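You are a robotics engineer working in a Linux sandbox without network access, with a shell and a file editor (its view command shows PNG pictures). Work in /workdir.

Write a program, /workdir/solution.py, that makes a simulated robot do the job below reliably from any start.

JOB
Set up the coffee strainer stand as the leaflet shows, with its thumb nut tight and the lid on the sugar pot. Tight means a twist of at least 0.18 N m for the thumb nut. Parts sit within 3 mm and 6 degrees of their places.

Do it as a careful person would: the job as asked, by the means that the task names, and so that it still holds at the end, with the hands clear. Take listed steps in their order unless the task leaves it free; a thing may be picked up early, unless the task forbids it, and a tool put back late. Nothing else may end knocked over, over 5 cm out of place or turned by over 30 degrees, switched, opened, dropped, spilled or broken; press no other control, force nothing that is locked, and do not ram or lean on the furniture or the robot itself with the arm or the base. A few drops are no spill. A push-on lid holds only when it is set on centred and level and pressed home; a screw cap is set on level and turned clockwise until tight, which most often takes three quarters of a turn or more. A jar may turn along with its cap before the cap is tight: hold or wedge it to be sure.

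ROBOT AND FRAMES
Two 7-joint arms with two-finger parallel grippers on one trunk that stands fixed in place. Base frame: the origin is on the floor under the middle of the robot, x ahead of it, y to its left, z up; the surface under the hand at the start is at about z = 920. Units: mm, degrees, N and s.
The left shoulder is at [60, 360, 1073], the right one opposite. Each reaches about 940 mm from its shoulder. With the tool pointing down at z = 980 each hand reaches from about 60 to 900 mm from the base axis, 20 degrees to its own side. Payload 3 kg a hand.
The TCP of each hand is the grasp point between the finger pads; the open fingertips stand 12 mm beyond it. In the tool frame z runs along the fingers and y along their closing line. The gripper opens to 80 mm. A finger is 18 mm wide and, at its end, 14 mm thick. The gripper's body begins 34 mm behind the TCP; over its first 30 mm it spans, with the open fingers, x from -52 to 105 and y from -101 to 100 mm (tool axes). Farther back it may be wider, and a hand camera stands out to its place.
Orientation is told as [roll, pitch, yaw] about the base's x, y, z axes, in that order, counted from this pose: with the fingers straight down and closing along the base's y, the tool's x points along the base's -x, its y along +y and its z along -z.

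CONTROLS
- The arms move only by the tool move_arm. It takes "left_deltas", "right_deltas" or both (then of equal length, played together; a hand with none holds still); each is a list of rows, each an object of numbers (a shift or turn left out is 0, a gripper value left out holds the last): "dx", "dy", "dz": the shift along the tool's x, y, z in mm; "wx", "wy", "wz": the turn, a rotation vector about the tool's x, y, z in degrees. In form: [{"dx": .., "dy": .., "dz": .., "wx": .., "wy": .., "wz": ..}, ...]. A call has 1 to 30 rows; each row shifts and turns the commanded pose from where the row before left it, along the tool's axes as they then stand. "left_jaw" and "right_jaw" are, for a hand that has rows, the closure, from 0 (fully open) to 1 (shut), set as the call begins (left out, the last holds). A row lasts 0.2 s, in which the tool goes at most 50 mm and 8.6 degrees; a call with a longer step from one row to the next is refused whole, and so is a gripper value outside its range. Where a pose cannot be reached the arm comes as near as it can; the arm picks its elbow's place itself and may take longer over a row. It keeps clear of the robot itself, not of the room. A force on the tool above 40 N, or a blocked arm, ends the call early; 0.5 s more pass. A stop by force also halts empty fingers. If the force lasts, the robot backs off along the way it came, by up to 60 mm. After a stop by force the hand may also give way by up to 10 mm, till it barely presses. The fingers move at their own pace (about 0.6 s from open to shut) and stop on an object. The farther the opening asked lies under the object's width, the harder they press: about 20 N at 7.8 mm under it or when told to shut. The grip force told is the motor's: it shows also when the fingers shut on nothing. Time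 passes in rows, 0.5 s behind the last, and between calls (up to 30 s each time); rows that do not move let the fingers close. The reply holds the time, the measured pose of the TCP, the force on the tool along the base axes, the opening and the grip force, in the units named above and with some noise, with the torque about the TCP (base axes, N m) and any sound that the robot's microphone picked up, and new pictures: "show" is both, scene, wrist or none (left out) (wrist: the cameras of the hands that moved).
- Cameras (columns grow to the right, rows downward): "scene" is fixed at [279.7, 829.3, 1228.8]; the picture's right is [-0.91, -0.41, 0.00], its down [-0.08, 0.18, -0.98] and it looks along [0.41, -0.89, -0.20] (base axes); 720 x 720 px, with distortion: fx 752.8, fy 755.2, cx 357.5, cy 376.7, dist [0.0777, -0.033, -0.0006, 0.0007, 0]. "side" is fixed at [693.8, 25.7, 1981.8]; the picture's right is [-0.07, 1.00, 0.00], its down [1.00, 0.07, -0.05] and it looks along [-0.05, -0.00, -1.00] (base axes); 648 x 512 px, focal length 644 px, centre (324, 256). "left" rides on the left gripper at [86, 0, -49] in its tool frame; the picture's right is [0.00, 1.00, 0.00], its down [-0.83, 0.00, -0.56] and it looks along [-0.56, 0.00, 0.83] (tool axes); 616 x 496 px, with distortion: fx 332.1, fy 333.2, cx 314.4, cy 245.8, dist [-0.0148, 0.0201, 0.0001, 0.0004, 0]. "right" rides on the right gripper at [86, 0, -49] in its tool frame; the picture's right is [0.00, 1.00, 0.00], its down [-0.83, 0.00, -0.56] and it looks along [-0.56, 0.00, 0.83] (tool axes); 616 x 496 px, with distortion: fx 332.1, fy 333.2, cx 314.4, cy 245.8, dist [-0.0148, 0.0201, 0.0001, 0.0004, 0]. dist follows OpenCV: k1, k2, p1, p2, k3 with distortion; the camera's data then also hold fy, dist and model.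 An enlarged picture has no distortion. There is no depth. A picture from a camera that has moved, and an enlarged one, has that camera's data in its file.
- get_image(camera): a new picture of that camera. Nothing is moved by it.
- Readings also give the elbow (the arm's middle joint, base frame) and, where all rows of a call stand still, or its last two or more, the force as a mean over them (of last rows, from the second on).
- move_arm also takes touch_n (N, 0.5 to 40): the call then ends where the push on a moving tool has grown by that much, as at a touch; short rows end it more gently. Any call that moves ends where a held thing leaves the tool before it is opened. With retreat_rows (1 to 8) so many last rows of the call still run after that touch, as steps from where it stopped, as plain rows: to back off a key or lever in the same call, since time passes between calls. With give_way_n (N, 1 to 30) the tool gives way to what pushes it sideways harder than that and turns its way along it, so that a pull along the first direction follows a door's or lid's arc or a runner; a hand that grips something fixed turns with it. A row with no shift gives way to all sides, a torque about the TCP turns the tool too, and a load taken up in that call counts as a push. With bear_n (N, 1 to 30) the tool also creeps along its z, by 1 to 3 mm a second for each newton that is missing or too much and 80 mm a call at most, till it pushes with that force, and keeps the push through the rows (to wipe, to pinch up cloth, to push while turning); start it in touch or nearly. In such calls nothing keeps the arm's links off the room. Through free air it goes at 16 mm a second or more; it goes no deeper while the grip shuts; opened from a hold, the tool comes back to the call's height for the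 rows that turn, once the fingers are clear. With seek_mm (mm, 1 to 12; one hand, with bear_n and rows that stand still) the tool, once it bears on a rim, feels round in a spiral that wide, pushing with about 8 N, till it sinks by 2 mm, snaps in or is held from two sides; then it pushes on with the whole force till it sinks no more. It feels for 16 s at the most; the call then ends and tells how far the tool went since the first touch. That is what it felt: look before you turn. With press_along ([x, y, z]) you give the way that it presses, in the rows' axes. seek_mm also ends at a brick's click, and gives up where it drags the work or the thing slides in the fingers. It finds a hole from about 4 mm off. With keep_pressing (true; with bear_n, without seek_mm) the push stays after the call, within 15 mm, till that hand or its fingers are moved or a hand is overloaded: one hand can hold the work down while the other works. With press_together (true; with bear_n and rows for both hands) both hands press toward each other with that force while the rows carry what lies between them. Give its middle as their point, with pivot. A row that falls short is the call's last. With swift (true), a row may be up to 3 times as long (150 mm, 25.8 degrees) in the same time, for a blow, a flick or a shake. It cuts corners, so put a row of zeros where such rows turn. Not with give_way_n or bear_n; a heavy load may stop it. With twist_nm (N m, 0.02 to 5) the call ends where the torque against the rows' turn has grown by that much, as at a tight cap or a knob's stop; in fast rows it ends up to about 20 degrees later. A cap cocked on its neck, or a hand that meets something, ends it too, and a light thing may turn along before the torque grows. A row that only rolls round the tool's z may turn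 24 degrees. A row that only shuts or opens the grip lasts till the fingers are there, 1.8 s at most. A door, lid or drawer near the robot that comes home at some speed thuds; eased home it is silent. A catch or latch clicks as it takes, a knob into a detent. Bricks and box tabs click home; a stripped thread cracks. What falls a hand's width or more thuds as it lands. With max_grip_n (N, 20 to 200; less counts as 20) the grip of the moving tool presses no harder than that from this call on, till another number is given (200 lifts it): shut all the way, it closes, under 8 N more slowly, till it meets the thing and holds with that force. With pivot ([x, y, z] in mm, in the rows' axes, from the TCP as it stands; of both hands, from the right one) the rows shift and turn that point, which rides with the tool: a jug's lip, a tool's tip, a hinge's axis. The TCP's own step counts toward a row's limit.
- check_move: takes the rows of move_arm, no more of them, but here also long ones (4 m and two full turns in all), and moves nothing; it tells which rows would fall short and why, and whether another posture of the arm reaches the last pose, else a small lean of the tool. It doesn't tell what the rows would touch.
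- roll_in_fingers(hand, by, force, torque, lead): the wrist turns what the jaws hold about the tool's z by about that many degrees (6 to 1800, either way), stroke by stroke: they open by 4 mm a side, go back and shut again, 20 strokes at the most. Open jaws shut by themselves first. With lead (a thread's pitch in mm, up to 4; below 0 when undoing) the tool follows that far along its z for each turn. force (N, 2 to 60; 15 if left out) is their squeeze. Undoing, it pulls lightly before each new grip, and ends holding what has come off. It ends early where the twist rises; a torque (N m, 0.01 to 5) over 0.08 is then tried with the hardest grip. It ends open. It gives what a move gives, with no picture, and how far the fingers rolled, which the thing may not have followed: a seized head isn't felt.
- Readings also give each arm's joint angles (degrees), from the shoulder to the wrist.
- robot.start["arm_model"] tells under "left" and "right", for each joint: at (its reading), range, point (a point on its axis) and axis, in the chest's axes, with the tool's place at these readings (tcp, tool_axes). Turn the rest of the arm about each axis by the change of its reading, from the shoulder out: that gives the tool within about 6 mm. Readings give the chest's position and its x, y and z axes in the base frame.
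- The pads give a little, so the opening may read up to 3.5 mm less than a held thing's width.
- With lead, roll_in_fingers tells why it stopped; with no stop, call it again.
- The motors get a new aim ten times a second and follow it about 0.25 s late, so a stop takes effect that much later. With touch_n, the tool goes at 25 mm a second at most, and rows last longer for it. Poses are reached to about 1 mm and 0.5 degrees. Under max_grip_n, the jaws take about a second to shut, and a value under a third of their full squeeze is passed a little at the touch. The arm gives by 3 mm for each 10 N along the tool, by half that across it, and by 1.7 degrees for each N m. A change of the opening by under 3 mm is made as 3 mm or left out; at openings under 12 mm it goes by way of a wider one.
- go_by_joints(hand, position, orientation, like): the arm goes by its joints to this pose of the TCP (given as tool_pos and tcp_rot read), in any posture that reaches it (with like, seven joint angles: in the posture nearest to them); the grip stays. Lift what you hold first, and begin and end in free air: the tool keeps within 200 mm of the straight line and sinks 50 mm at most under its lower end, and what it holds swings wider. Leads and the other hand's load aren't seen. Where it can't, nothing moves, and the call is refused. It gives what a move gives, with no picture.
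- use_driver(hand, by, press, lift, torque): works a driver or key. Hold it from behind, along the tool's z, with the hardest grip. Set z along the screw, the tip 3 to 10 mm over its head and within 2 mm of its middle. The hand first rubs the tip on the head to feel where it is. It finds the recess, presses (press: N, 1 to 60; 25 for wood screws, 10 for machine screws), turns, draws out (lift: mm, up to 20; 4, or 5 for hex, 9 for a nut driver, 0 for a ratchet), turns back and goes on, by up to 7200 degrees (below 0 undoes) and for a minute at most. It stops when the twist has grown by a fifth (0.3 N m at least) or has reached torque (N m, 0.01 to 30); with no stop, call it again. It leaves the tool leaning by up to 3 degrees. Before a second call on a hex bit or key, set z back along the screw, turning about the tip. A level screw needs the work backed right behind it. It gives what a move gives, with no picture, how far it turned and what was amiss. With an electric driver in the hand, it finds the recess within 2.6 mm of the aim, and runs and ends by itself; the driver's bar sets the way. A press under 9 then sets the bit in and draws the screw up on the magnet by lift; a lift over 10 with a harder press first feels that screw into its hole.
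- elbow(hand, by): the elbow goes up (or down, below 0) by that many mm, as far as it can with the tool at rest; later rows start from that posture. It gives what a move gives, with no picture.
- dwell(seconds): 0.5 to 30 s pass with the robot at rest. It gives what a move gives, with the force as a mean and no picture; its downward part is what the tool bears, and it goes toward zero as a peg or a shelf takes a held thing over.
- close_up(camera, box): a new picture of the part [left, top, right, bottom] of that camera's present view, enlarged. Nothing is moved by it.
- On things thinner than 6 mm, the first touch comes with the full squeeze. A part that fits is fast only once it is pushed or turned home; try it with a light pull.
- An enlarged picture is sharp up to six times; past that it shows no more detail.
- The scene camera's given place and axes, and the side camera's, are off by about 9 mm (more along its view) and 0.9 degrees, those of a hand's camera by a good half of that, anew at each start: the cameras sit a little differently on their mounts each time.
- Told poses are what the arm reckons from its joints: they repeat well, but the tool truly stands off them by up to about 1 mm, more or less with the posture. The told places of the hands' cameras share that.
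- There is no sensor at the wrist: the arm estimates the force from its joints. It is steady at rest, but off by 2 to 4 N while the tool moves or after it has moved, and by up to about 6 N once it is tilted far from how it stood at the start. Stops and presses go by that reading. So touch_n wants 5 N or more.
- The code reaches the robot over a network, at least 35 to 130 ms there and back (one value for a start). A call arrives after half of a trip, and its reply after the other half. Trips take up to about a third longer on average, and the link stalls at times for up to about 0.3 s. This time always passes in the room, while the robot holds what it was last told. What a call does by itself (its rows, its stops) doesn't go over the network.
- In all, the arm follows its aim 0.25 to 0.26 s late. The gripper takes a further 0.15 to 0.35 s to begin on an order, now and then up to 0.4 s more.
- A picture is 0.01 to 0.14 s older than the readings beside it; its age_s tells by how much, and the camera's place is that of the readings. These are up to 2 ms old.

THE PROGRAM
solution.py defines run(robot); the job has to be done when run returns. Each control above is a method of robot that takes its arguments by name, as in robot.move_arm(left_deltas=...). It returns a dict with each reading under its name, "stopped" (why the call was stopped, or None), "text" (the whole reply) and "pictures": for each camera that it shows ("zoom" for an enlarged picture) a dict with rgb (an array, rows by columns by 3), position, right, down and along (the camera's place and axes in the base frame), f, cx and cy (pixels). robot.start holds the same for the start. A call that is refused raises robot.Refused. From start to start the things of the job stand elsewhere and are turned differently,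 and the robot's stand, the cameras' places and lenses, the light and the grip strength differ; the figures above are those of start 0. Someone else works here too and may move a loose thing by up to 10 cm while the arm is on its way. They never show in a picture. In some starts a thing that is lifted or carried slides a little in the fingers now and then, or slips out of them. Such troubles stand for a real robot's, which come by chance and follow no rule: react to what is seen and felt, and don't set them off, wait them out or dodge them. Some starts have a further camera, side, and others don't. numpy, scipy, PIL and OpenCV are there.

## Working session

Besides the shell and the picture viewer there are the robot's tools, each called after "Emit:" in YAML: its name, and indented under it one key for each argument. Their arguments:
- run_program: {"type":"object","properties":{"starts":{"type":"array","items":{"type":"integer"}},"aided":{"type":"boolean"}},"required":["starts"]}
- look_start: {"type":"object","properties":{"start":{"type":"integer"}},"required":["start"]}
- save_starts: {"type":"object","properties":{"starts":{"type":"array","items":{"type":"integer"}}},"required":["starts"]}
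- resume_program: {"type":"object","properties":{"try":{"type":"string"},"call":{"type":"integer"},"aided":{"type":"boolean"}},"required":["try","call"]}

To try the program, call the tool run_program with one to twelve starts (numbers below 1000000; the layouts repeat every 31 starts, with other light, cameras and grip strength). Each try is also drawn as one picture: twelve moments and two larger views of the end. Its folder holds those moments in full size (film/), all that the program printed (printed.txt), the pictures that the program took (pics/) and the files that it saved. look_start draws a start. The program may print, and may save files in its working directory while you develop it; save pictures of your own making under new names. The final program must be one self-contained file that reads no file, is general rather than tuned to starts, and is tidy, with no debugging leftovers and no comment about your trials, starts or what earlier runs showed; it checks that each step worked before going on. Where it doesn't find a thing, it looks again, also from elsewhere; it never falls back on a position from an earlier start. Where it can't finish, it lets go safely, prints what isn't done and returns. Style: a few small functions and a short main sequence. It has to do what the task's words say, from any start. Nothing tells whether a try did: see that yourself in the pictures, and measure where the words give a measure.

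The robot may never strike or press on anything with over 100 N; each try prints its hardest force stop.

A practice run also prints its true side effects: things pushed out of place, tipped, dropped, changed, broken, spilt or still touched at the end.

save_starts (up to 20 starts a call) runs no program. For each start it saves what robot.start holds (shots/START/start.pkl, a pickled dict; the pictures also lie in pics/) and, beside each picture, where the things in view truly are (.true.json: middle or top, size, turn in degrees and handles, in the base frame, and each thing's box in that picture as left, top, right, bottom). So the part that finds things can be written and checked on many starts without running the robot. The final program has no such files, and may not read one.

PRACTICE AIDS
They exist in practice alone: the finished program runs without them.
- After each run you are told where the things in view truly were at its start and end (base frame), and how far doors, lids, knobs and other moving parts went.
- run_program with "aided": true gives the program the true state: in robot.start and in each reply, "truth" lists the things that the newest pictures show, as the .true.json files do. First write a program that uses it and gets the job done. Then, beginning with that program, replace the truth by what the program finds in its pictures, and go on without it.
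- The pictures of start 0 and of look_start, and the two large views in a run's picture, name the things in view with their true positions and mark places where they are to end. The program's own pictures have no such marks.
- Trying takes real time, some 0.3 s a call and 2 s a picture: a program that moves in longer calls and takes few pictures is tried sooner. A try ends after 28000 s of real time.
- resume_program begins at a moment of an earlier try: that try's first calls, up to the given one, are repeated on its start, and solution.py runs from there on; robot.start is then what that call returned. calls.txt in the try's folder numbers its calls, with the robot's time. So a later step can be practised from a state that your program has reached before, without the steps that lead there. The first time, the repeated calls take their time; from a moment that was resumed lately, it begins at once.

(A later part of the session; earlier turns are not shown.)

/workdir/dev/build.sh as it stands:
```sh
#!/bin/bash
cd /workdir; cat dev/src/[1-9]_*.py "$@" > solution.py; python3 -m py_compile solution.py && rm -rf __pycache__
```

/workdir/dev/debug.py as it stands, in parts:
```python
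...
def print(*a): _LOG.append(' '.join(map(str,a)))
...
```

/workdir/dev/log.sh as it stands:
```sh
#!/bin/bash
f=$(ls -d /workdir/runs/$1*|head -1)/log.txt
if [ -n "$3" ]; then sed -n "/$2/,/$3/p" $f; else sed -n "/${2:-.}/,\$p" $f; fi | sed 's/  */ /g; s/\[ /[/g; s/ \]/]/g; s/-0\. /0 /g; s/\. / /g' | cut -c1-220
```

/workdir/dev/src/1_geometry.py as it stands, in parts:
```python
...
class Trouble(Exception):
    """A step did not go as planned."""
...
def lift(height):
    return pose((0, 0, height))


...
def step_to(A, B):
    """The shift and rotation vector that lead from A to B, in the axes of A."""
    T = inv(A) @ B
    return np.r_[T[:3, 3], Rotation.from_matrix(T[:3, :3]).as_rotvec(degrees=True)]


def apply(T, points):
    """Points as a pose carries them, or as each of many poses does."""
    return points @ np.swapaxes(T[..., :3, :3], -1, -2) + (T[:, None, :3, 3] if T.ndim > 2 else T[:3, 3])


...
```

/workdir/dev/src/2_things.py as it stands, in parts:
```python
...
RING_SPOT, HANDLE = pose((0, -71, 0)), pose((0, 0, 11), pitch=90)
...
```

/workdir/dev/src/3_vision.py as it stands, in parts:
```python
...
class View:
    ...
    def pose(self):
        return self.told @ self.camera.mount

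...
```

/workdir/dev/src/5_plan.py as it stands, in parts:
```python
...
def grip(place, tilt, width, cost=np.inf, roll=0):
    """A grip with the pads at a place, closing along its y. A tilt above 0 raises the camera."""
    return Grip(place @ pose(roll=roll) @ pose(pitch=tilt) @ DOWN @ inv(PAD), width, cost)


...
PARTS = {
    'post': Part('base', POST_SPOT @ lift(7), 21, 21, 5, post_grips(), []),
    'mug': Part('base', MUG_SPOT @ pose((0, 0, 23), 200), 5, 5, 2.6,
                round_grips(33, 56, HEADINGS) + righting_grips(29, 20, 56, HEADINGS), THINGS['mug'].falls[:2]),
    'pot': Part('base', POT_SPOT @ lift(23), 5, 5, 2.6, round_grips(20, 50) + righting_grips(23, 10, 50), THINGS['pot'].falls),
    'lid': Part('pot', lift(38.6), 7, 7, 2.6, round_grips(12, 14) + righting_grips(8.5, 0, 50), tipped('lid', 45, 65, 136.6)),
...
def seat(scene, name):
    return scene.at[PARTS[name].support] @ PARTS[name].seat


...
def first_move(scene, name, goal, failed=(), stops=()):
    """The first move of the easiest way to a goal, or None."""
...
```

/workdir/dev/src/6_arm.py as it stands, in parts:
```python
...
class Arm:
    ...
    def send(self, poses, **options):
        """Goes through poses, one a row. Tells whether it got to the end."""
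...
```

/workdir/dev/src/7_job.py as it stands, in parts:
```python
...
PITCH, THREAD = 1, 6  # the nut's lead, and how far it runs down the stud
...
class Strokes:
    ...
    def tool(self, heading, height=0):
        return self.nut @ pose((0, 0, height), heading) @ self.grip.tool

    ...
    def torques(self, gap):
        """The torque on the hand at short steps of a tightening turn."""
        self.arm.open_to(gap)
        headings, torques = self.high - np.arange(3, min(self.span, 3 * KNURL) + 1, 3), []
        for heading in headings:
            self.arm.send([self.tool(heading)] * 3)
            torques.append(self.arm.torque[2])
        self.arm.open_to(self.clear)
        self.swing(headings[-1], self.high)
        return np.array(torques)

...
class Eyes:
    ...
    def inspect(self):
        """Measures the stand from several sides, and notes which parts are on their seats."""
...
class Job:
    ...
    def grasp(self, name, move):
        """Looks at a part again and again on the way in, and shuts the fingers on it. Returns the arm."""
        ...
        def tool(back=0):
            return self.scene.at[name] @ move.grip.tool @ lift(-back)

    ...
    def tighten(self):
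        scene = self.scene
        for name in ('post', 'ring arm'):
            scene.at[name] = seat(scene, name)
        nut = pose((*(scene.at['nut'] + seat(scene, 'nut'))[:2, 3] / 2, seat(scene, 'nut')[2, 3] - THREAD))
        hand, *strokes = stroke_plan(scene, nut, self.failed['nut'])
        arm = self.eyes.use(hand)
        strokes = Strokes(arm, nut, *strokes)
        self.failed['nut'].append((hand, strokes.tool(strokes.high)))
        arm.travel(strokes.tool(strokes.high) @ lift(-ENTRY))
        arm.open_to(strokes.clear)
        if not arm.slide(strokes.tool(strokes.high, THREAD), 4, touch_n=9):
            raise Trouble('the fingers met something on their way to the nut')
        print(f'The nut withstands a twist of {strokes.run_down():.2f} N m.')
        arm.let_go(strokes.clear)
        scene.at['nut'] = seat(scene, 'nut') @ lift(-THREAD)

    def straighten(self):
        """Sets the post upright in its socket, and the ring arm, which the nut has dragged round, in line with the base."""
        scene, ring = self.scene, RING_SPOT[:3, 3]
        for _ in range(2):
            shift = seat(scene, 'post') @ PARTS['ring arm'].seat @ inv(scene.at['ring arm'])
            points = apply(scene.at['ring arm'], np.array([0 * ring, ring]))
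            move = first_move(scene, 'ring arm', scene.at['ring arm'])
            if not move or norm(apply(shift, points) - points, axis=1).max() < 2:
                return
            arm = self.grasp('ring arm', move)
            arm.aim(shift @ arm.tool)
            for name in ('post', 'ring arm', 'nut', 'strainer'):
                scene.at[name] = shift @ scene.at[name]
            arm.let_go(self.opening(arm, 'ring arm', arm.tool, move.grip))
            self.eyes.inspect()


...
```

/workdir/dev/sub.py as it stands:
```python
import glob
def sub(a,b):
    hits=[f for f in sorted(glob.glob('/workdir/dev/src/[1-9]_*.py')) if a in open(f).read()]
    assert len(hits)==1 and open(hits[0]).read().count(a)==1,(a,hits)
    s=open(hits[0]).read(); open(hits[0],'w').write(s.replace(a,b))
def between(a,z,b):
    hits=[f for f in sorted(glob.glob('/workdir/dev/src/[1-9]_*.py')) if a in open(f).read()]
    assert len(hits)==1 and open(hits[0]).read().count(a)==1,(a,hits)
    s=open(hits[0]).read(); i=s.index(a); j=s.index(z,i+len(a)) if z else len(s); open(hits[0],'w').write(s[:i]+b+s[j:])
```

Emit:
run_program:
  starts: [69,70,71,72,73,74,75,76,77,78]
  aided: true

```text
start 69: the program ran to its end; ended at 969 s after 567 calls; force stops 0; side effects: none; picture: runs/039_start69/film.png
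truly, at the start (base frame, mm): soapstone base middle [722.0, 11.0, 934.0], turned -83.0 degrees; square post middle [564.0, 23.0, 931.0], turned 75.0 degrees; enamel mug middle [526.0, 346.0, 949.0], turned -113.0 degrees; sugar pot middle [557.0, -295.0, 943.0], turned 144.0 degrees; sugar pot lid middle [438.0, -101.0, 934.0], turned -65.0 degrees; ring arm middle [641.0, 244.0, 927.0], turned -165.0 degrees; coffee strainer middle [694.0, -217.0, 970.0], turned -54.0 degrees; thumb nut middle [461.0, 37.0, 928.0], turned -118.0 degrees; drip beaker middle [673.0, -189.0, 955.0], turned -94.0 degrees; coffee stand leaflet middle [944.0, 60.0, 1053.0], turned -84.0 degrees
truly, at the end (base frame, mm): soapstone base middle [722.0, 11.0, 934.0], turned -83.0 degrees; square post middle [764.0, 56.0, 1019.0], turned -82.0 degrees; enamel mug middle [689.0, 60.0, 972.0], turned 116.0 degrees; sugar pot middle [713.0, -50.0, 966.0], turned 76.0 degrees; sugar pot lid middle [713.0, -51.0, 996.0], turned 31.0 degrees; ring arm middle [717.0, 51.0, 1090.0], turned -84.0 degrees; coffee strainer middle [698.0, 14.0, 1076.0], turned -82.0 degrees; thumb nut middle [763.0, 56.0, 1105.0], turned 141.0 degrees

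twist 0.34
post [0,0,0] t0 | mug [-2,1,0] t0 y-1 | pot [-1,-1,0] t0 | lid [0,-1,0] t0 | ring [0,0,0] t0 y-1 | nut [0,-1,0] t0 | stra [0,1,0] t0 y1 cpu 74 s, 96 pictures

start 70: the program ran to its end; ended at 1029 s after 570 calls; force stops 0; side effects: none; picture: runs/039_start70/film.png
truly, at the start (base frame, mm): soapstone base middle [817.0, 119.0, 934.0], turned -91.0 degrees; square post middle [694.0, 100.0, 931.0], turned 79.0 degrees; enamel mug middle [628.0, 285.0, 949.0], turned -36.0 degrees; sugar pot middle [574.0, 174.0, 943.0], turned -152.0 degrees; sugar pot lid middle [758.0, -227.0, 934.0], turned -136.0 degrees; ring arm middle [851.0, 377.0, 927.0], turned -163.0 degrees; coffee strainer middle [776.0, -89.0, 970.0], turned -77.0 degrees; thumb nut middle [623.0, 50.0, 928.0], turned 122.0 degrees; drip beaker middle [769.0, -55.0, 955.0], turned -117.0 degrees
truly, at the end (base frame, mm): soapstone base middle [817.0, 119.0, 934.0], turned -92.0 degrees; square post middle [865.0, 158.0, 1019.0], turned 0.0 degrees; enamel mug middle [792.0, 172.0, 972.0], turned 107.0 degrees; sugar pot middle [801.0, 59.0, 966.0], turned 116.0 degrees; sugar pot lid middle [800.0, 60.0, 996.0], turned 147.0 degrees; ring arm middle [818.0, 159.0, 1090.0], turned -92.0 degrees; coffee strainer middle [794.0, 125.0, 1076.0], turned -90.0 degrees; thumb nut middle [865.0, 158.0, 1105.0], turned 12.0 degrees

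twist 0.46
post [-1,0,0] t0 | mug [-1,1,0] t0 y-1 | pot [1,1,0] t0 | lid [0,0,0] t0 | ring [0,0,0] t0 y0 | nut [-1,0,0] t0 | stra [0,1,0] t0 y2 cpu 70 s, 96 pictures

start 71: the program ran to its end; ended at 1490 s after 743 calls; force stops 0; side effects: none; picture: runs/039_start71/film.png
truly, at the start (base frame, mm): soapstone base middle [704.0, 33.0, 934.0], turned -92.0 degrees; square post middle [598.0, 54.0, 931.0], turned 87.0 degrees; enamel mug middle [465.0, 296.0, 949.0], turned 105.0 degrees; sugar pot middle [552.0, -187.0, 943.0], turned 166.0 degrees; sugar pot lid middle [486.0, -17.0, 934.0], turned -75.0 degrees; ring arm middle [613.0, 267.0, 927.0], turned -145.0 degrees; coffee strainer middle [696.0, -200.0, 970.0], turned -77.0 degrees; thumb nut middle [457.0, 118.0, 928.0], turned 22.0 degrees; drip beaker middle [689.0, -166.0, 955.0], turned -117.0 degrees; coffee stand leaflet middle [963.0, -16.0, 1053.0], turned -90.0 degrees
truly, at the end (base frame, mm): soapstone base middle [704.0, 33.0, 934.0], turned -92.0 degrees; square post middle [752.0, 71.0, 1019.0], turned -91.0 degrees; enamel mug middle [678.0, 85.0, 972.0], turned 107.0 degrees; sugar pot middle [688.0, -27.0, 966.0], turned -121.0 degrees; sugar pot lid middle [688.0, -26.0, 996.0], turned -17.0 degrees; ring arm middle [705.0, 72.0, 1090.0], turned -92.0 degrees; coffee strainer middle [682.0, 38.0, 1076.0], turned -91.0 degrees; thumb nut middle [752.0, 71.0, 1105.0], turned -127.0 degrees

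[45] post slipped ; post v20 e1 t90/90 | [112] post is not where; post v41 e1 t90/90 | [203] mug slipped ; mug v70 e1 t90/90 | [250] mug slipped ; mug v85 e1 t90/90 | twist 0.35
post [0,0,0] t0 | mug [0,0,0] t0 y-1 | pot [1,1,0] t0 | lid [0,1,0] t0 | ring [1,0,0] t0 y0 | nut [0,0,0] t0 | stra [1,2,0] t0 y1 cpu 200 s, 173 pictures

start 72: the program ran to its end; ended at 988 s after 594 calls; force stops 0; side effects: none; picture: runs/039_start72/film.png
truly, at the start (base frame, mm): soapstone base middle [762.0, 73.0, 934.0], turned -93.0 degrees; square post middle [649.0, 124.0, 931.0], turned 89.0 degrees; enamel mug middle [653.0, 351.0, 949.0], turned 127.0 degrees; sugar pot middle [509.0, 12.0, 943.0], turned 1.0 degrees; sugar pot lid middle [526.0, -116.0, 934.0], turned 93.0 degrees; ring arm middle [776.0, 316.0, 927.0], turned 180.0 degrees; coffee strainer middle [797.0, -154.0, 970.0], turned -72.0 degrees; thumb nut middle [552.0, 118.0, 928.0], turned 16.0 degrees; drip beaker middle [787.0, -121.0, 955.0], turned -112.0 degrees
truly, at the end (base frame, mm): soapstone base middle [762.0, 73.0, 934.0], turned -93.0 degrees; square post middle [811.0, 110.0, 1019.0], turned -93.0 degrees; enamel mug middle [737.0, 125.0, 972.0], turned 106.0 degrees; sugar pot middle [744.0, 13.0, 966.0], turned 177.0 degrees; sugar pot lid middle [744.0, 13.0, 996.0], turned 75.0 degrees; ring arm middle [764.0, 113.0, 1090.0], turned -93.0 degrees; coffee strainer middle [739.0, 79.0, 1076.0], turned -93.0 degrees; thumb nut middle [811.0, 110.0, 1105.0], turned -129.0 degrees

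twist 0.34
post [0,0,0] t0 | mug [0,0,0] t0 y-1 | pot [1,0,0] t0 | lid [1,0,0] t0 | ring [0,0,0] t0 y0 | nut [0,0,0] t0 | stra [1,1,0] t0 y0 cpu 70 s, 103 pictures

start 73: the program ran to its end; ended at 932 s after 498 calls; force stops 0; side effects: none; picture: runs/039_start73/film.png
truly, at the start (base frame, mm): soapstone base middle [708.0, 14.0, 934.0], turned -85.0 degrees; square post middle [575.0, 59.0, 931.0], turned 95.0 degrees; enamel mug middle [560.0, 208.0, 949.0], turned 10.0 degrees; sugar pot middle [471.0, -161.0, 943.0], turned -156.0 degrees; sugar pot lid middle [620.0, -196.0, 934.0], turned 35.0 degrees; ring arm middle [456.0, 38.0, 927.0], turned -106.0 degrees; coffee strainer middle [758.0, -207.0, 970.0], turned -80.0 degrees; thumb nut middle [733.0, 180.0, 928.0], turned -66.0 degrees; drip beaker middle [752.0, -173.0, 955.0], turned -120.0 degrees
truly, at the end (base frame, mm): soapstone base middle [708.0, 14.0, 934.0], turned -85.0 degrees; square post middle [751.0, 58.0, 1019.0], turned -84.0 degrees; enamel mug middle [675.0, 62.0, 972.0], turned 116.0 degrees; sugar pot middle [699.0, -48.0, 966.0], turned -149.0 degrees; sugar pot lid middle [699.0, -47.0, 996.0], turned -125.0 degrees; ring arm middle [704.0, 53.0, 1090.0], turned -85.0 degrees; coffee strainer middle [684.0, 17.0, 1076.0], turned -84.0 degrees; thumb nut middle [750.0, 58.0, 1105.0], turned 7.0 degrees

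twist 0.43
post [0,0,0] t0 | mug [0,-1,0] t0 y1 | pot [1,1,0] t0 | lid [0,1,0] t0 | ring [1,-1,0] t0 y0 | nut [0,-1,0] t0 | stra [0,0,0] t0 y1 cpu 78 s, 98 pictures

start 74: the program ran to its end; ended at 1210 s after 756 calls; force stops 0; side effects: none; picture: runs/039_start74/film.png
truly, at the start (base frame, mm): soapstone base middle [780.0, 25.0, 934.0], turned -84.0 degrees; square post middle [656.0, 34.0, 931.0], turned 94.0 degrees; enamel mug middle [706.0, 338.0, 949.0], turned 64.0 degrees; sugar pot middle [568.0, -77.0, 943.0], turned -118.0 degrees; sugar pot lid middle [617.0, -249.0, 934.0], turned -121.0 degrees; ring arm middle [814.0, 281.0, 927.0], turned 173.0 degrees; coffee strainer middle [733.0, -200.0, 970.0], turned -77.0 degrees; thumb nut middle [677.0, 218.0, 928.0], turned 12.0 degrees; drip beaker middle [725.0, -166.0, 955.0], turned -117.0 degrees
truly, at the end (base frame, mm): soapstone base middle [780.0, 24.0, 934.0], turned -84.0 degrees; square post middle [822.0, 69.0, 1019.0], turned 7.0 degrees; enamel mug middle [746.0, 73.0, 972.0], turned 116.0 degrees; sugar pot middle [771.0, -36.0, 966.0], turned 37.0 degrees; sugar pot lid middle [770.0, -37.0, 996.0], turned 20.0 degrees; ring arm middle [775.0, 64.0, 1090.0], turned -84.0 degrees; coffee strainer middle [756.0, 28.0, 1076.0], turned -84.0 degrees; thumb nut middle [822.0, 69.0, 1105.0], turned 70.0 degrees

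twist 0.24
post [0,-1,0] t0 | mug [-1,-1,0] t0 y0 | pot [-1,0,0] t0 | lid [0,-1,0] t0 | ring [0,-1,0] t0 y0 | nut [0,-1,0] t0 | stra [-1,1,0] t0 y0 cpu 70 s, 96 pictures

start 75: the program ran to its end; ended at 1055 s after 542 calls; force stops 0; side effects: none; picture: runs/039_start75/film.png
truly, at the start (base frame, mm): soapstone base middle [696.0, 12.0, 934.0], turned -97.0 degrees; square post middle [523.0, -9.0, 931.0], turned 69.0 degrees; enamel mug middle [625.0, 316.0, 949.0], turned -71.0 degrees; sugar pot middle [423.0, -3.0, 943.0], turned 155.0 degrees; sugar pot lid middle [614.0, -230.0, 934.0], turned 163.0 degrees; ring arm middle [770.0, 318.0, 927.0], turned -90.0 degrees; coffee strainer middle [745.0, -214.0, 970.0], turned -37.0 degrees; thumb nut middle [543.0, 250.0, 928.0], turned -73.0 degrees; drip beaker middle [718.0, -193.0, 955.0], turned -77.0 degrees
truly, at the end (base frame, mm): soapstone base middle [696.0, 12.0, 934.0], turned -98.0 degrees; square post middle [747.0, 46.0, 1019.0], turned -99.0 degrees; enamel mug middle [676.0, 67.0, 972.0], turned 101.0 degrees; sugar pot middle [673.0, -45.0, 966.0], turned 73.0 degrees; sugar pot lid middle [673.0, -45.0, 996.0], turned -130.0 degrees; ring arm middle [701.0, 53.0, 1090.0], turned -99.0 degrees; coffee strainer middle [673.0, 23.0, 1076.0], turned -98.0 degrees; thumb nut middle [747.0, 46.0, 1105.0], turned 153.0 degrees

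[186] lid is not where; lid v62 e2 t0/0 | twist 0.24
post [-1,-1,0] t0 | mug [-1,0,0] t0 y-1 | pot [0,0,0] t0 | lid [0,0,0] t0 | ring [-1,-1,0] t0 y-1 | nut [-1,-1,0] t0 | stra [-2,0,0] t0 y0 cpu 100 s, 113 pictures

start 76: the program ran to its end; ended at 1264 s after 698 calls; force stops 0; side effects: none; picture: runs/039_start76/film.png
truly, at the start (base frame, mm): soapstone base middle [729.0, 96.0, 934.0], turned -99.0 degrees; square post middle [618.0, 74.0, 931.0], turned 90.0 degrees; enamel mug middle [546.0, 19.0, 949.0], turned -116.0 degrees; sugar pot middle [594.0, -208.0, 943.0], turned -154.0 degrees; sugar pot lid middle [647.0, -70.0, 934.0], turned 177.0 degrees; ring arm middle [762.0, 325.0, 927.0], turned -107.0 degrees; coffee strainer middle [768.0, -142.0, 970.0], turned -38.0 degrees; thumb nut middle [620.0, 314.0, 928.0], turned 57.0 degrees; drip beaker middle [741.0, -120.0, 955.0], turned -78.0 degrees
truly, at the end (base frame, mm): soapstone base middle [729.0, 96.0, 934.0], turned -99.0 degrees; square post middle [780.0, 128.0, 1019.0], turned -99.0 degrees; enamel mug middle [710.0, 151.0, 972.0], turned 100.0 degrees; sugar pot middle [705.0, 38.0, 966.0], turned 47.0 degrees; sugar pot lid middle [705.0, 38.0, 996.0], turned -177.0 degrees; ring arm middle [732.0, 135.0, 1089.0], turned -99.0 degrees; coffee strainer middle [704.0, 105.0, 1075.0], turned -97.0 degrees; thumb nut middle [778.0, 129.0, 1105.0], turned 158.0 degrees

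[256] nut slipped ; nut v84 e1 t0/0 | twist 0.26
post [0,-2,0] t1 | mug [-1,1,0] t0 y-1 | pot [1,0,0] t0 | lid [1,0,0] t0 | ring [1,-3,-1] t1 y0 | nut [0,-4,0] t1 | stra [1,-2,-2] t1 y2 cpu 99 s, 127 pictures

start 77: the program ran to its end; ended at 2103 s after 894 calls; force stops 0; side effects: mq arm on the floor; picture: runs/039_start77/film.png
truly, at the start (base frame, mm): soapstone base middle [754.0, 87.0, 934.0], turned -93.0 degrees; square post middle [592.0, 46.0, 931.0], turned 98.0 degrees; enamel mug middle [517.0, 6.0, 949.0], turned -80.0 degrees; sugar pot middle [704.0, -291.0, 943.0], turned 116.0 degrees; sugar pot lid middle [493.0, -91.0, 934.0], turned -89.0 degrees; ring arm middle [698.0, 426.0, 927.0], turned -9.0 degrees; coffee strainer middle [698.0, -136.0, 970.0], turned -60.0 degrees; thumb nut middle [583.0, 372.0, 928.0], turned 130.0 degrees; drip beaker middle [680.0, -106.0, 955.0], turned -100.0 degrees; coffee stand leaflet middle [985.0, 109.0, 1053.0], turned -87.0 degrees
truly, at the end (base frame, mm): soapstone base middle [754.0, 87.0, 934.0], turned -93.0 degrees; square post middle [803.0, 125.0, 1019.0], turned -93.0 degrees; enamel mug middle [729.0, 140.0, 972.0], turned 105.0 degrees; sugar pot middle [737.0, 28.0, 966.0], turned -173.0 degrees; sugar pot lid middle [736.0, 28.0, 996.0], turned 75.0 degrees; ring arm middle [598.0, 430.0, 33.0], turned -25.0 degrees; coffee strainer middle [698.0, -136.0, 970.0], turned -60.0 degrees; thumb nut middle [583.0, 372.0, 928.0], turned 130.0 degrees

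[44] post slipped ; post v21 e0 t90/90 | [158] mug slipped ; mug v56 e1 t0/0 | [312] ring arm slipped ; ring v105 False; ring v112 False | [367] ring arm is not to be seen; ring v126 False; ring v133 False | [418] ring arm is not to be seen; ring v147 False; ring v154 False | [469] ring arm is not to be seen; ring v168 False; ring v175 False; ring v179 False | [529] ring arm is not to be seen; ring v193 False; ring v200 False; ring v204 False; ring v208 False | [596] ring arm is not to be seen; ring v222 False; ring v229 False | [647] ring arm is not to be seen; ring v243 False; ring v250 False; ring v254 False; ring v258 False | [715] ring arm is not to be seen; ring v272 False; ring v279 False; ring v283 False | [774] ring arm is not to be seen; ring v297 False; ring v304 False; ring v308 False | [833] ring arm is not to be seen; ring v322 False; ring v329 False; ring v333 False | [893] ring arm is not to be seen | Not done: ring arm, nut, tighten, strainer, straighten
post [-1,0,0] t0 | mug [-1,0,0] t0 y-2 | pot [0,1,0] t0 | lid [0,0,0] t0 | ring [-294,-174,-1057] t90 y68 | nut [-236,-233,-177] t0 | stra [231,-20,-106] t0 y33 cpu 646 s, 343 pictures

start 78: the program ran to its end; ended at 1918 s after 847 calls; force stops 2, the hardest at 40 N; side effects: none; picture: runs/039_start78/film.png
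truly, at the start (base frame, mm): soapstone base middle [684.0, 32.0, 934.0], turned -90.0 degrees; square post middle [563.0, -48.0, 931.0], turned 100.0 degrees; enamel mug middle [495.0, 233.0, 949.0], turned 64.0 degrees; sugar pot middle [411.0, -47.0, 943.0], turned 137.0 degrees; sugar pot lid middle [491.0, -75.0, 934.0], turned -176.0 degrees; ring arm middle [659.0, 265.0, 927.0], turned 164.0 degrees; coffee strainer middle [679.0, -237.0, 970.0], turned -83.0 degrees; thumb nut middle [793.0, 105.0, 928.0], turned 75.0 degrees; drip beaker middle [675.0, -203.0, 955.0], turned -123.0 degrees; coffee stand leaflet middle [945.0, 124.0, 1053.0], turned -93.0 degrees
truly, at the end (base frame, mm): soapstone base middle [684.0, 33.0, 934.0], turned -91.0 degrees; square post middle [730.0, 72.0, 1019.0], turned 91.0 degrees; enamel mug middle [655.0, 84.0, 972.0], turned 110.0 degrees; sugar pot middle [669.0, -27.0, 966.0], turned -28.0 degrees; sugar pot lid middle [669.0, -27.0, 996.0], turned -179.0 degrees; ring arm middle [683.0, 73.0, 1090.0], turned -91.0 degrees; coffee strainer middle [660.0, 37.0, 1076.0], turned -89.0 degrees; thumb nut middle [730.0, 72.0, 1105.0], turned 7.0 degrees

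[175] lid is not where; lid v60 e1 t0/0 | [260] ring arm slipped ; ring v87 e1 t0/0 | [472] hand was stopped at nut | [608] hand was stopped at nut | twist 0.37
post [0,-2,0] t0 | mug [0,-2,0] t0 y1 | pot [0,1,0] t0 | lid [0,1,0] t0 | ring [0,-2,0] t0 y0 | nut [0,-2,0] t0 | stra [2,0,0] t0 y2 cpu 159 s, 148 pictures
```

```bash
cd /workdir; dev/log.sh 039_start77 'do ring arm' 'call 312' | cut -c1-250 | head -16; echo; dev/log.sh 039_start76 'do strainer' | cut -c1-170 | grep -v -e 'mug \[' -e 'lid \[' | tail -40; echo; dev/log.sh 039_start78 'do tighten' | grep -e STOP -e strokes -e '!!' | cut -c1-300
```

```text
[570 s, call 294] do ring arm
[570 s, call 294] carry ('ring arm', 'left', 'post', 0.53, [-99.0, 25.0, 0.0], [-183.0, 25.0, 0.0], [803.0, 125.0, 1083.0])
 v96 ring arm [0.86] at [705.2 472.8 919.8] moved [0.4 0.8 -0.1 0 0 0.1] err [0.3 0.4 -0.2] tilt 0 0
 v97 ring arm [0.9] at [705.4 472.6 919.6] moved [0.2 -0.2 -0.2 0 0 -0.1] err [0.4 0.2 -0.4] tilt 0 0
 v98 ring arm [0.8] at [705.8 472.6 919.6] moved [0.4 -0.1 0 0 0 0.] err [0.8 0.1 -0.4] tilt 0 0
 v99 ring arm [0.77] at [705.6 472.6 919.6] moved [-0.2 0.1 0 0 0 0.1] err [0.7 0.1 -0.4] tilt 0 0
 aim 4 [0.2 -0.1 0.2] q [-11.8, 25.1, 8.1, 106.5, -37.8, 49.1, -77.7]
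 v100 ring arm [0.79] at [706.1 472 970.2] moved [0.5 -0.1 -0.3 -0.9 0.1 -0.1] err [1.1 -0.4 0.1] tilt 1 0
[593 s, call 311] put 
 call 312 STOP ['heard: thud', 'stopped in row 5 (left hand): the held thing left the tool'] [704.1, 462.8, 1111.6] [-1.2, -1.2, -1.4] 0.0
[730 s, call 367] do ring arm
 !! [730 s, call 367] the ring arm is not to be seen
Trouble: the ring arm is not to be seen.
[730 s, call 367] do recover
 settle ring arm [126, 127, 128, 129] False [598.0, 430.0, 33.0]
 settle ring arm [133, 134, 135, 136] False [598.0, 430.0, 33.0]

 v106 strainer [0.89] at [741.3 -120.6 1068.2] moved [-0.4 -0.3 -0.6 0 0 -0.2] err [1.2 -1.3 -1.3] tilt 0 1
[1141 s, call 619] put 
 v107 strainer [1.0] at [710.7 138.2 1178.2] moved [0.7 0 1.1 0.5 -0.1 0.5] err [0.2 -0.8 -0.6] tilt 0 1
 v107 ring arm [0.78] at [782.7 128.9 1082.9] moved [1 0.6 -0.2 0 0 -0.1] err [1.3 -0.2 -0.1] tilt 0 0
 v108 strainer [1.0] at [713.1 139.5 1109.5] moved [0.2 0.1 -0.4 -0.1 0 -0.] err [-0.2 -0.6 -1.] tilt 0 0
 v108 ring arm [0.83] at [782 128 1082.] moved [-0.7 -0.9 -0.9 0 0 -0.1] err [0.6 -1 -0.9] tilt 0 0
 aim 4 [-0.1 0 1.] q [40.7, 30.5, -3.0, 75.2, -24.5, 56.1, -32.3]
 v109 strainer [1.0] at [710.7 139.2 1095.8] moved [0 0.4 -0.1 0 0 -0.] err [0.5 -0.8 -0.9] tilt 0 0
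 v112* base [0.85] at [729.1 95 920.3] moved [-0.2 -0.4 0.1 0 0 -0.2] err [0.1 -1 0.3] tilt 0 0
 v112* post [0.91] at [782 127.5 927.] moved [0.4 -0.1 -0.2 0 -0.5 -1.6] err [0.3 -0.5 0.] tilt 0 0
 v112* ring arm [0.82] at [781.2 127.8 1083.1] moved [0.1 0.5 1.1 -0.2 -0.2 -1.6] err [0 0.1 -0.] tilt 0 0
 v112* nut [0.65, 0.65, 0.66] at [780.8 127.9 1097.2] moved [0.1 0.3 0.2 -0.5 0.3 0.] err [-0.1 -0.1 0.2] tilt 1 0
 v112* strainer [0.85] at [710.5 139.5 1096.2] moved [-1.3 0.9 0.1 -0.2 -0.3 0.1] err [0.5 -0.7 -0.2] tilt 0 0
 inspect {'post': [0.4, 1.5], 'mug': [0.9, 1.4], 'pot': [0.0, 0.0], 'lid': [0.8, 0.2], 'ring arm': [0.5, 0.4], 'nut': [0.3, 0.9], 'strainer': [1.2, 1.6]} 7
[1174 s, call 639] do straighten
 v113 ring arm [0.78] at [780.8 128.1 1083.] moved [-0.4 0.3 -0.2 0 0 -0.1] err [-0.4 0.5 -0.1] tilt 0 0
 v114 ring arm [0.82] at [781 128 1082.8] moved [0.1 -0.1 -0.2 0 0 -0.1] err [-0.3 0.4 -0.3] tilt 0 0
 v115 ring arm [0.82] at [780.9 127.9 1082.8] moved [-0.1 -0.1 0 0 0 0.1] err [-0.4 0.3 -0.3] tilt 0 0
 v116 ring arm [0.81] at [780.3 127.9 1082.8] moved [-0.6 -0.1 0 0 0 0.] err [-1 0.2 -0.4] tilt 0 0
 aim 4 [0.1 -0.1 -0.5] q [-6.0, 31.1, 32.3, 79.7, -21.6, 59.7, -161.0]
 aim 4 [0.1 -0.1 0.1] q [-5.4, 31.5, 31.9, 78.9, -21.8, 60.4, -159.7]
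 v119* base [0.81] at [729.1 95.3 920.3] moved [0 0.3 0 0 0 -0.] err [0.1 -0.7 0.3] tilt 0 0
 v119* post [0.94] at [782.2 127 926.9] moved [0.2 -1.1 -0.2 -0.6 -1.2 0.5] err [0 -0.2 -0.1] tilt 1 1
 v119* ring arm [0.86] at [778.6 128.2 1083.] moved [0.7 -0.5 0.6 -0.2 -1.1 0.] err [0 0.3 0.2] tilt 1 1
 v119* nut [0.67, 0.66, 0.67] at [777.8 128.4 1097.6] moved [-0.2 -0.5 0.6 -0.7 -0.8 0.] err [-0.2 -0.5 0.6] tilt 1 1
 v119* strainer [0.76] at [707.2 138.5 1095.4] moved [-0.1 0.4 -0.3 -0.2 -0.7 -0.1] err [0.3 0.1 0.] tilt 1 1
 inspect {'post': [1.1, 1.6], 'mug': [0.8, 1.3], 'pot': [0.0, 0.0], 'lid': [1.1, 0.1], 'ring arm': [0.2, 0.7], 'nut': [0.3, 1.3], 'strainer': [1.0, 1.6]} 7
 v120 ring arm [0.77] at [778.1 128.7 1083.] moved [-0.5 0.4 -0.2 0 0 0.1] err [-0.5 0.7 0.1] tilt 1 1
 v121 ring arm [0.82] at [778.7 128.4 1082.7] moved [0.5 -0.2 -0.3 0 0 -0.] err [0.1 0.5 -0.2] tilt 1 1
 v122 ring arm [0.82] at [778.4 128.4 1082.6] moved [-0.3 -0.1 -0.1 0 0 0.1] err [-0.2 0.3 -0.2] tilt 1 1
 v123 ring arm [0.87] at [777.9 128.4 1082.7] moved [-0.5 0.1 0.1 0 0 0.] err [-0.7 0.4 -0.2] tilt 1 1
 aim 4 [0 -0.2 0.] q [-20.0, 37.2, 53.3, 80.8, -37.9, 62.4, -151.3]
 aim 4 [0.9 0.1 -0.1] q [-18.5, 38.7, 52.7, 77.8, -37.7, 64.9, -152.1]
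 v126* base [0.85] at [729.1 95.4 920.2] moved [0 0.1 -0.1 0 0 -0.] err [0.1 -0.6 0.2] tilt 0 0
 v126* post [0.94] at [782.3 127.2 927.] moved [-0.1 -0.2 -0.1 -0.3 -1 0.1] err [0.2 0.1 0.] tilt 1 1
 v126* ring arm [0.86] at [779 128.4 1083.1] moved [0.8 -0.4 0.6 -0.2 -1.1 -0.2] err [0.4 0.5 0.3] tilt 1 1
 v126* nut [0.67, 0.66, 0.66] at [778.2 128.6 1097.5] moved [0.1 -0.2 0 -0.1 -0.6 0.] err [0.2 -0.2 0.5] tilt 1 1
 v126* strainer [0.78] at [707.7 138.8 1095.4] moved [0.1 0 -0.5 -0.2 -1 -0.1] err [-0.3 -0.6 0.] tilt 1 1
 inspect {'post': [1.0, 1.6], 'mug': [0.8, 1.8], 'pot': [0.0, 0.0], 'lid': [1.0, 0.2], 'ring arm': [0.4, 0.9], 'nut': [0.4, 1.6], 'strainer': [0.9, 1.6]} 7
The stand is set up.

 strokes left [0 0 0.] (165, 180)
 call 472 STOP ['stops so far: 1, the hardest at 40 N', 'stopped in row 2 (left hand): the force on the tool passed its limit at 40 N (the readings are from after the stop)'] [730.4, 73.2, 1108.7] [-1.2, -0.8, -0.8] 40.6
 !! [997 s, call 472] the hand was stopped at the nut
 strokes left [0 0 0.] (195, 180)
 call 608 STOP ['stops so far: 2, the hardest at 40 N', 'stopped in row 9 (left hand): the force on the tool passed its limit at 40 N (the readings are from after the stop)'] [729.7, 74.2, 1109.2] [0.6, 0.5, 1.0] 40.0
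 !! [1380 s, call 608] the hand was stopped at the nut
 strokes left [0 0 0.] (225, 180)
```

```bash
cd /workdir; rm -f dev/m.png; python3 - <<'E'
import cv2,glob,numpy as np
f=sorted(glob.glob('runs/039_start77/film/*')); a=cv2.imread(f[0]); print(a.shape,f[:5])
cv2.imwrite('dev/m.png',np.hstack([cv2.resize(cv2.imread(x),None,fx=500/a.shape[0],fy=500/a.shape[0],interpolation=cv2.INTER_AREA) for x in (f[0],f[3])]))
E
```

```text
(400, 640, 3) ['runs/039_start77/film/00_0s.png', 'runs/039_start77/film/01_50s.png', 'runs/039_start77/film/02_135s.png', 'runs/039_start77/film/03_203s.png', 'runs/039_start77/film/04_315s.png']
```

View /workdir/dev/m.png

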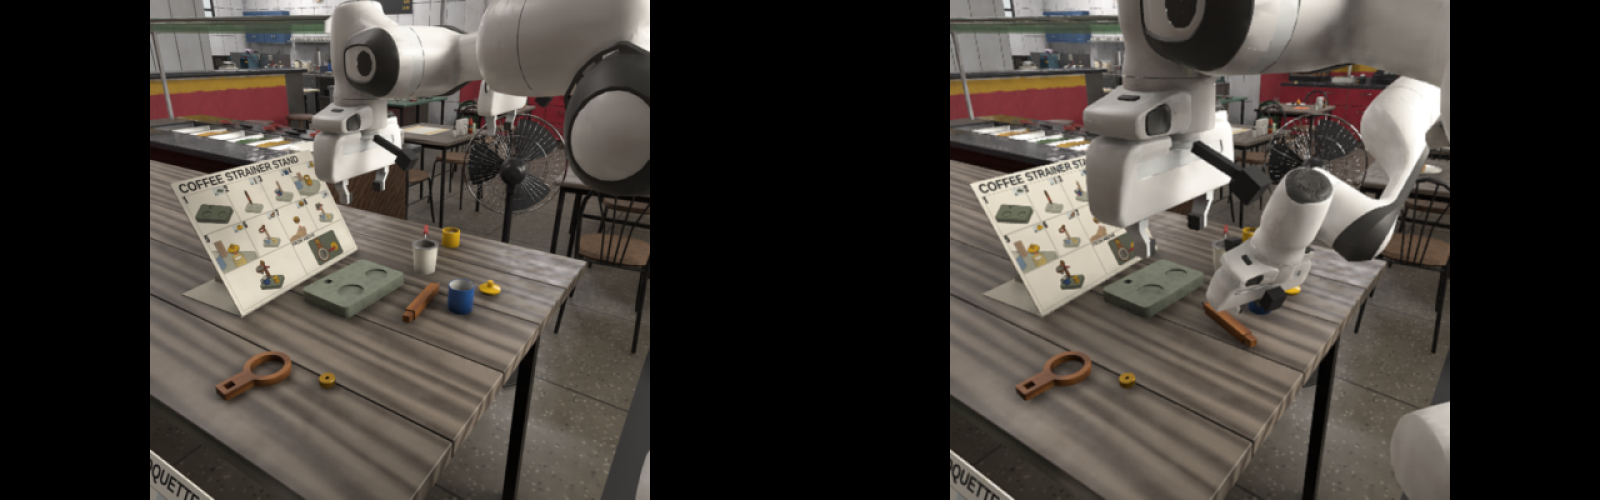

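```bash
cd /workdir; dev/log.sh 039_start78 'do tighten' | grep -e '\] do' -e 'base \[' -e 'nut \[' -e 'ring arm \[' -e 'post \[' -e twist| cut -c1-150 | head -24; dev/log.sh 039_start78 'do nut' 'do tighten' | tail -8 | cut -c1-150; sed -n '466,474p;603,609p' runs/039_start78/calls.txt | tr '\n' ';'; cat dev/x_tw.py | head -20
```

```text
[681 s, call 360] do tighten
[997 s, call 472] do recover
 v122* base [0.86] at [683.8 33.1 920.1] moved [-0.1 0.4 -0.1 0 0 -0.2] err [-0.2 0.1 0.1] tilt 0 0
 v122* post [0.83] at [730.4 73.1 927.2] moved [-0.4 -0.1 0.1 0.1 0.1 -2.1] err [-0.3 0 0.2] tilt 0 0
 v122* ring arm [0.81] at [730.8 72.7 1082.7] moved [-0.1 -0.2 -0.5 0.1 0 -3.1] err [-0.2 0 -0.3] tilt 0 0
 v122* nut [0.33, 0.59, 0.6] at [730.5 73.1 1097.2] moved [-0.2 0.5 -5.8 1.9 0.9 -0.] err [-0.3 -0.1 0.2] tilt 2 0
[1054 s, call 495] do tighten
[1380 s, call 608] do recover
 v129* base [0.83] at [683.8 33 920.1] moved [0 -0.1 0 0 0 -0.2] err [-0.1 0 0.1] tilt 0 0
 v129* post [0.83] at [731.3 72.9 927.2] moved [0.4 0 0.2 0.1 -1.5 2.3] err [0 -0.3 0.2] tilt 1 2
 v129* ring arm [0.78] at [727.3 72.6 1082.8] moved [-0.1 0.1 -0.4 0 -1.5 -1.7] err [0.2 -0.1 -0.4] tilt 1 2
 v129* nut [0.65, 0.64, 0.63] at [726.6 72.8 1097.3] moved [0 0.5 -0.1 -1 -1.1 -0.] err [-0.4 -0.2 0.3] tilt 0 2
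[1433 s, call 630] do tighten
 twist 0.367 6.0
The nut withstands a twist of 0.37 N m.
[1815 s, call 781] do strainer
 v135 ring arm [0.47, 0.61, 0.68] at [728.1 74.4 1081.] moved [-3 1.5 -2 0 -0.1 -0.5] err [0.1 2 -1.] tilt 0 1
 v136 ring arm [0.48, 0.62, 0.64] at [727.7 74.1 1082.5] moved [-0.4 -0.3 1.4 0 0 0.6] err [-0.3 1.2 0.4] tilt 0 1
 v140* base [0.84] at [683.6 33.1 920.1] moved [-0.3 0.1 0 0 0 -0.3] err [-0.4 0.1 0.1] tilt 0 0
 v140* post [0.82] at [730.8 72.3 927.5] moved [-0.1 -0.4 0.5 0.2 -1.3 -0.3] err [-0.2 0.1 0.5] tilt 1 2
 v140* ring arm [0.78] at [727.3 72.1 1082.7] moved [3.2 -1 -0.2 -0.1 -1.2 -2.] err [0.2 0.8 -0.3] tilt 1 2
 v140* nut [0.61, 0.61, 0.62] at [726.4 72.4 1097.3] moved [-0.6 0.6 -0.2 0.4 -0.2 -0.] err [-0.6 0.4 0.3] tilt 0 2
[1875 s, call 819] do straighten
 v141 ring arm [0.7, 0.77] at [726.9 72.1 1082.3] moved [-0.4 0 -0.7 0 0 -0.1] err [-0.2 0.9 -0.7] tilt 1 2
 v115* base [0.82] at [683.9 32.7 920.2] moved [0 0.1 0.1 0 0 0.] err [-0.1 0.7 0.2] tilt 0 0
 v115* post [0.87] at [730.9 72.8 927.3] moved [0.5 0.1 0.1 0.1 0.3 -0.9] err [-0.1 -0.5 0.3] tilt 0 0
 v115* mug [0.58, 0.55, 0.54] at [658 71.9 943.6] moved [-0.3 -0.1 0.4 0.1 0.5 -0.2] err [0.5 -1.4 0.5] tilt 1 0
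 v115* lid [0.76] at [670.3 -27.8 982.1] moved [0.2 0.1 0.2 0 -0.1 0.] err [0.2 0.4 0.6] tilt 1 0
 v115* ring arm [0.78] at [730.9 72.4 1083.5] moved [0 -0.4 0.2 -0.2 0.3 -0.8] err [-0.5 0.5 -0.4] tilt 5 5
 v115* nut [0.7, 0.71, 0.7] at [730.7 72.6 1103.1] moved [1.2 0.5 -0.1 -0.6 0.3 -0.] err [-0.3 -0.3 0.1] tilt 0 0
 inspect {'post': [0.2, 2.7], 'mug': [1.9, 0.9], 'pot': [0.0, 0.0], 'lid': [1.1, 0.6], 'ring arm': [0.2, 5.0], 'nut': [0.5, 0.6]} 6
[681 s, call 360] do tighten
466 989.5 s move_arm;467 990.7 s move_arm;468 991.9 s move_arm;469 993.1 s move_arm;470 994.3 s move_arm;471 996.4 s move_arm;472 997.3 s move_arm;473 998.3 s move_arm;474 1000.7 s move_arm;603 1372.3 s move_arm;604 1373.6 s move_arm;605 1374.8 s move_arm;606 1376.0 s move_arm;607 1378.0 s move_arm;608 1380.4 s move_arm;609 1381.4 s move_arm;
def _exp(job):
    arm=job.eyes.arms['left']; eyes=job.eyes; send=Arm.send
    def sd(s,poses,**k):
        for i in range(0,len(poses),2):
            ok=send(s,poses[i:i+2],**k); _b.print(s.corner(s.tool).round().astype(int).tolist(),np.round(s.joints).astype(int).tolist(),'' if ok else 'SHORT %.0f'%norm(step_to(s.tool,poses[i:i+2][-1])),'%.2f'%posture(s.hand,s.tool)[0])
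        return True
    Arm.send=sd
    arm.look_round(arm.viewpoints(apply(eyes.scene.at['base'], np.array([-10, 0, 70])),300),3)
    raise SystemExit
_RESUME=('031_start54',175,_exp)
```

```bash
cd /workdir; cat > /tmp/e.py <<'E'
from sub import *
sub('''        """The torque on the hand at short steps of a tightening turn."""''','''        """The torque on the hand at short steps of a tightening turn. Their errors are left, or they would add up in the grip."""''')
sub('''            self.arm.send([self.tool(heading)] * 3)''','''            self.arm.send([self.arm.tool @ inv(self.tool(heading + 3)) @ self.tool(heading)] * 3)''')
sub('''        scene.at['nut'] = seat(scene, 'nut') @ lift(-THREAD)
''','''        scene.at['nut'] = seat(scene, 'nut') @ lift(-THREAD)
        self.eyes.inspect()
        if step_to(seat(scene, 'nut'), scene.at['nut'])[2] > -THREAD / 2:
            raise Trouble('the nut has not run down')
''')
between('    def straighten','            arm = self.grasp(\'ring arm\'','''    def straighten(self):
        """Sets the post upright, and the ring arm, which the nut has dragged round, in line with the base.

        If the post then leans under its load, a slight further turn wedges it in its socket.
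        """
        scene, ring = self.scene, RING_SPOT[:3, 3]
        for turn in (0, 1.3):
            place = seat(scene, 'post') @ PARTS['ring arm'].seat
            points, shift = np.array([0 * ring, ring]), place @ pose(yaw=turn) @ inv(scene.at['ring arm'])
            move = first_move(scene, 'ring arm', scene.at['ring arm'])
            if not move or norm(apply(place, points) - apply(scene.at['ring arm'], points), axis=1).max() < 2.5:
                return
''')
E
PYTHONPATH=dev python3 /tmp/e.py;  dev/build.sh dev/debug.py
```

```text
(no output)
```

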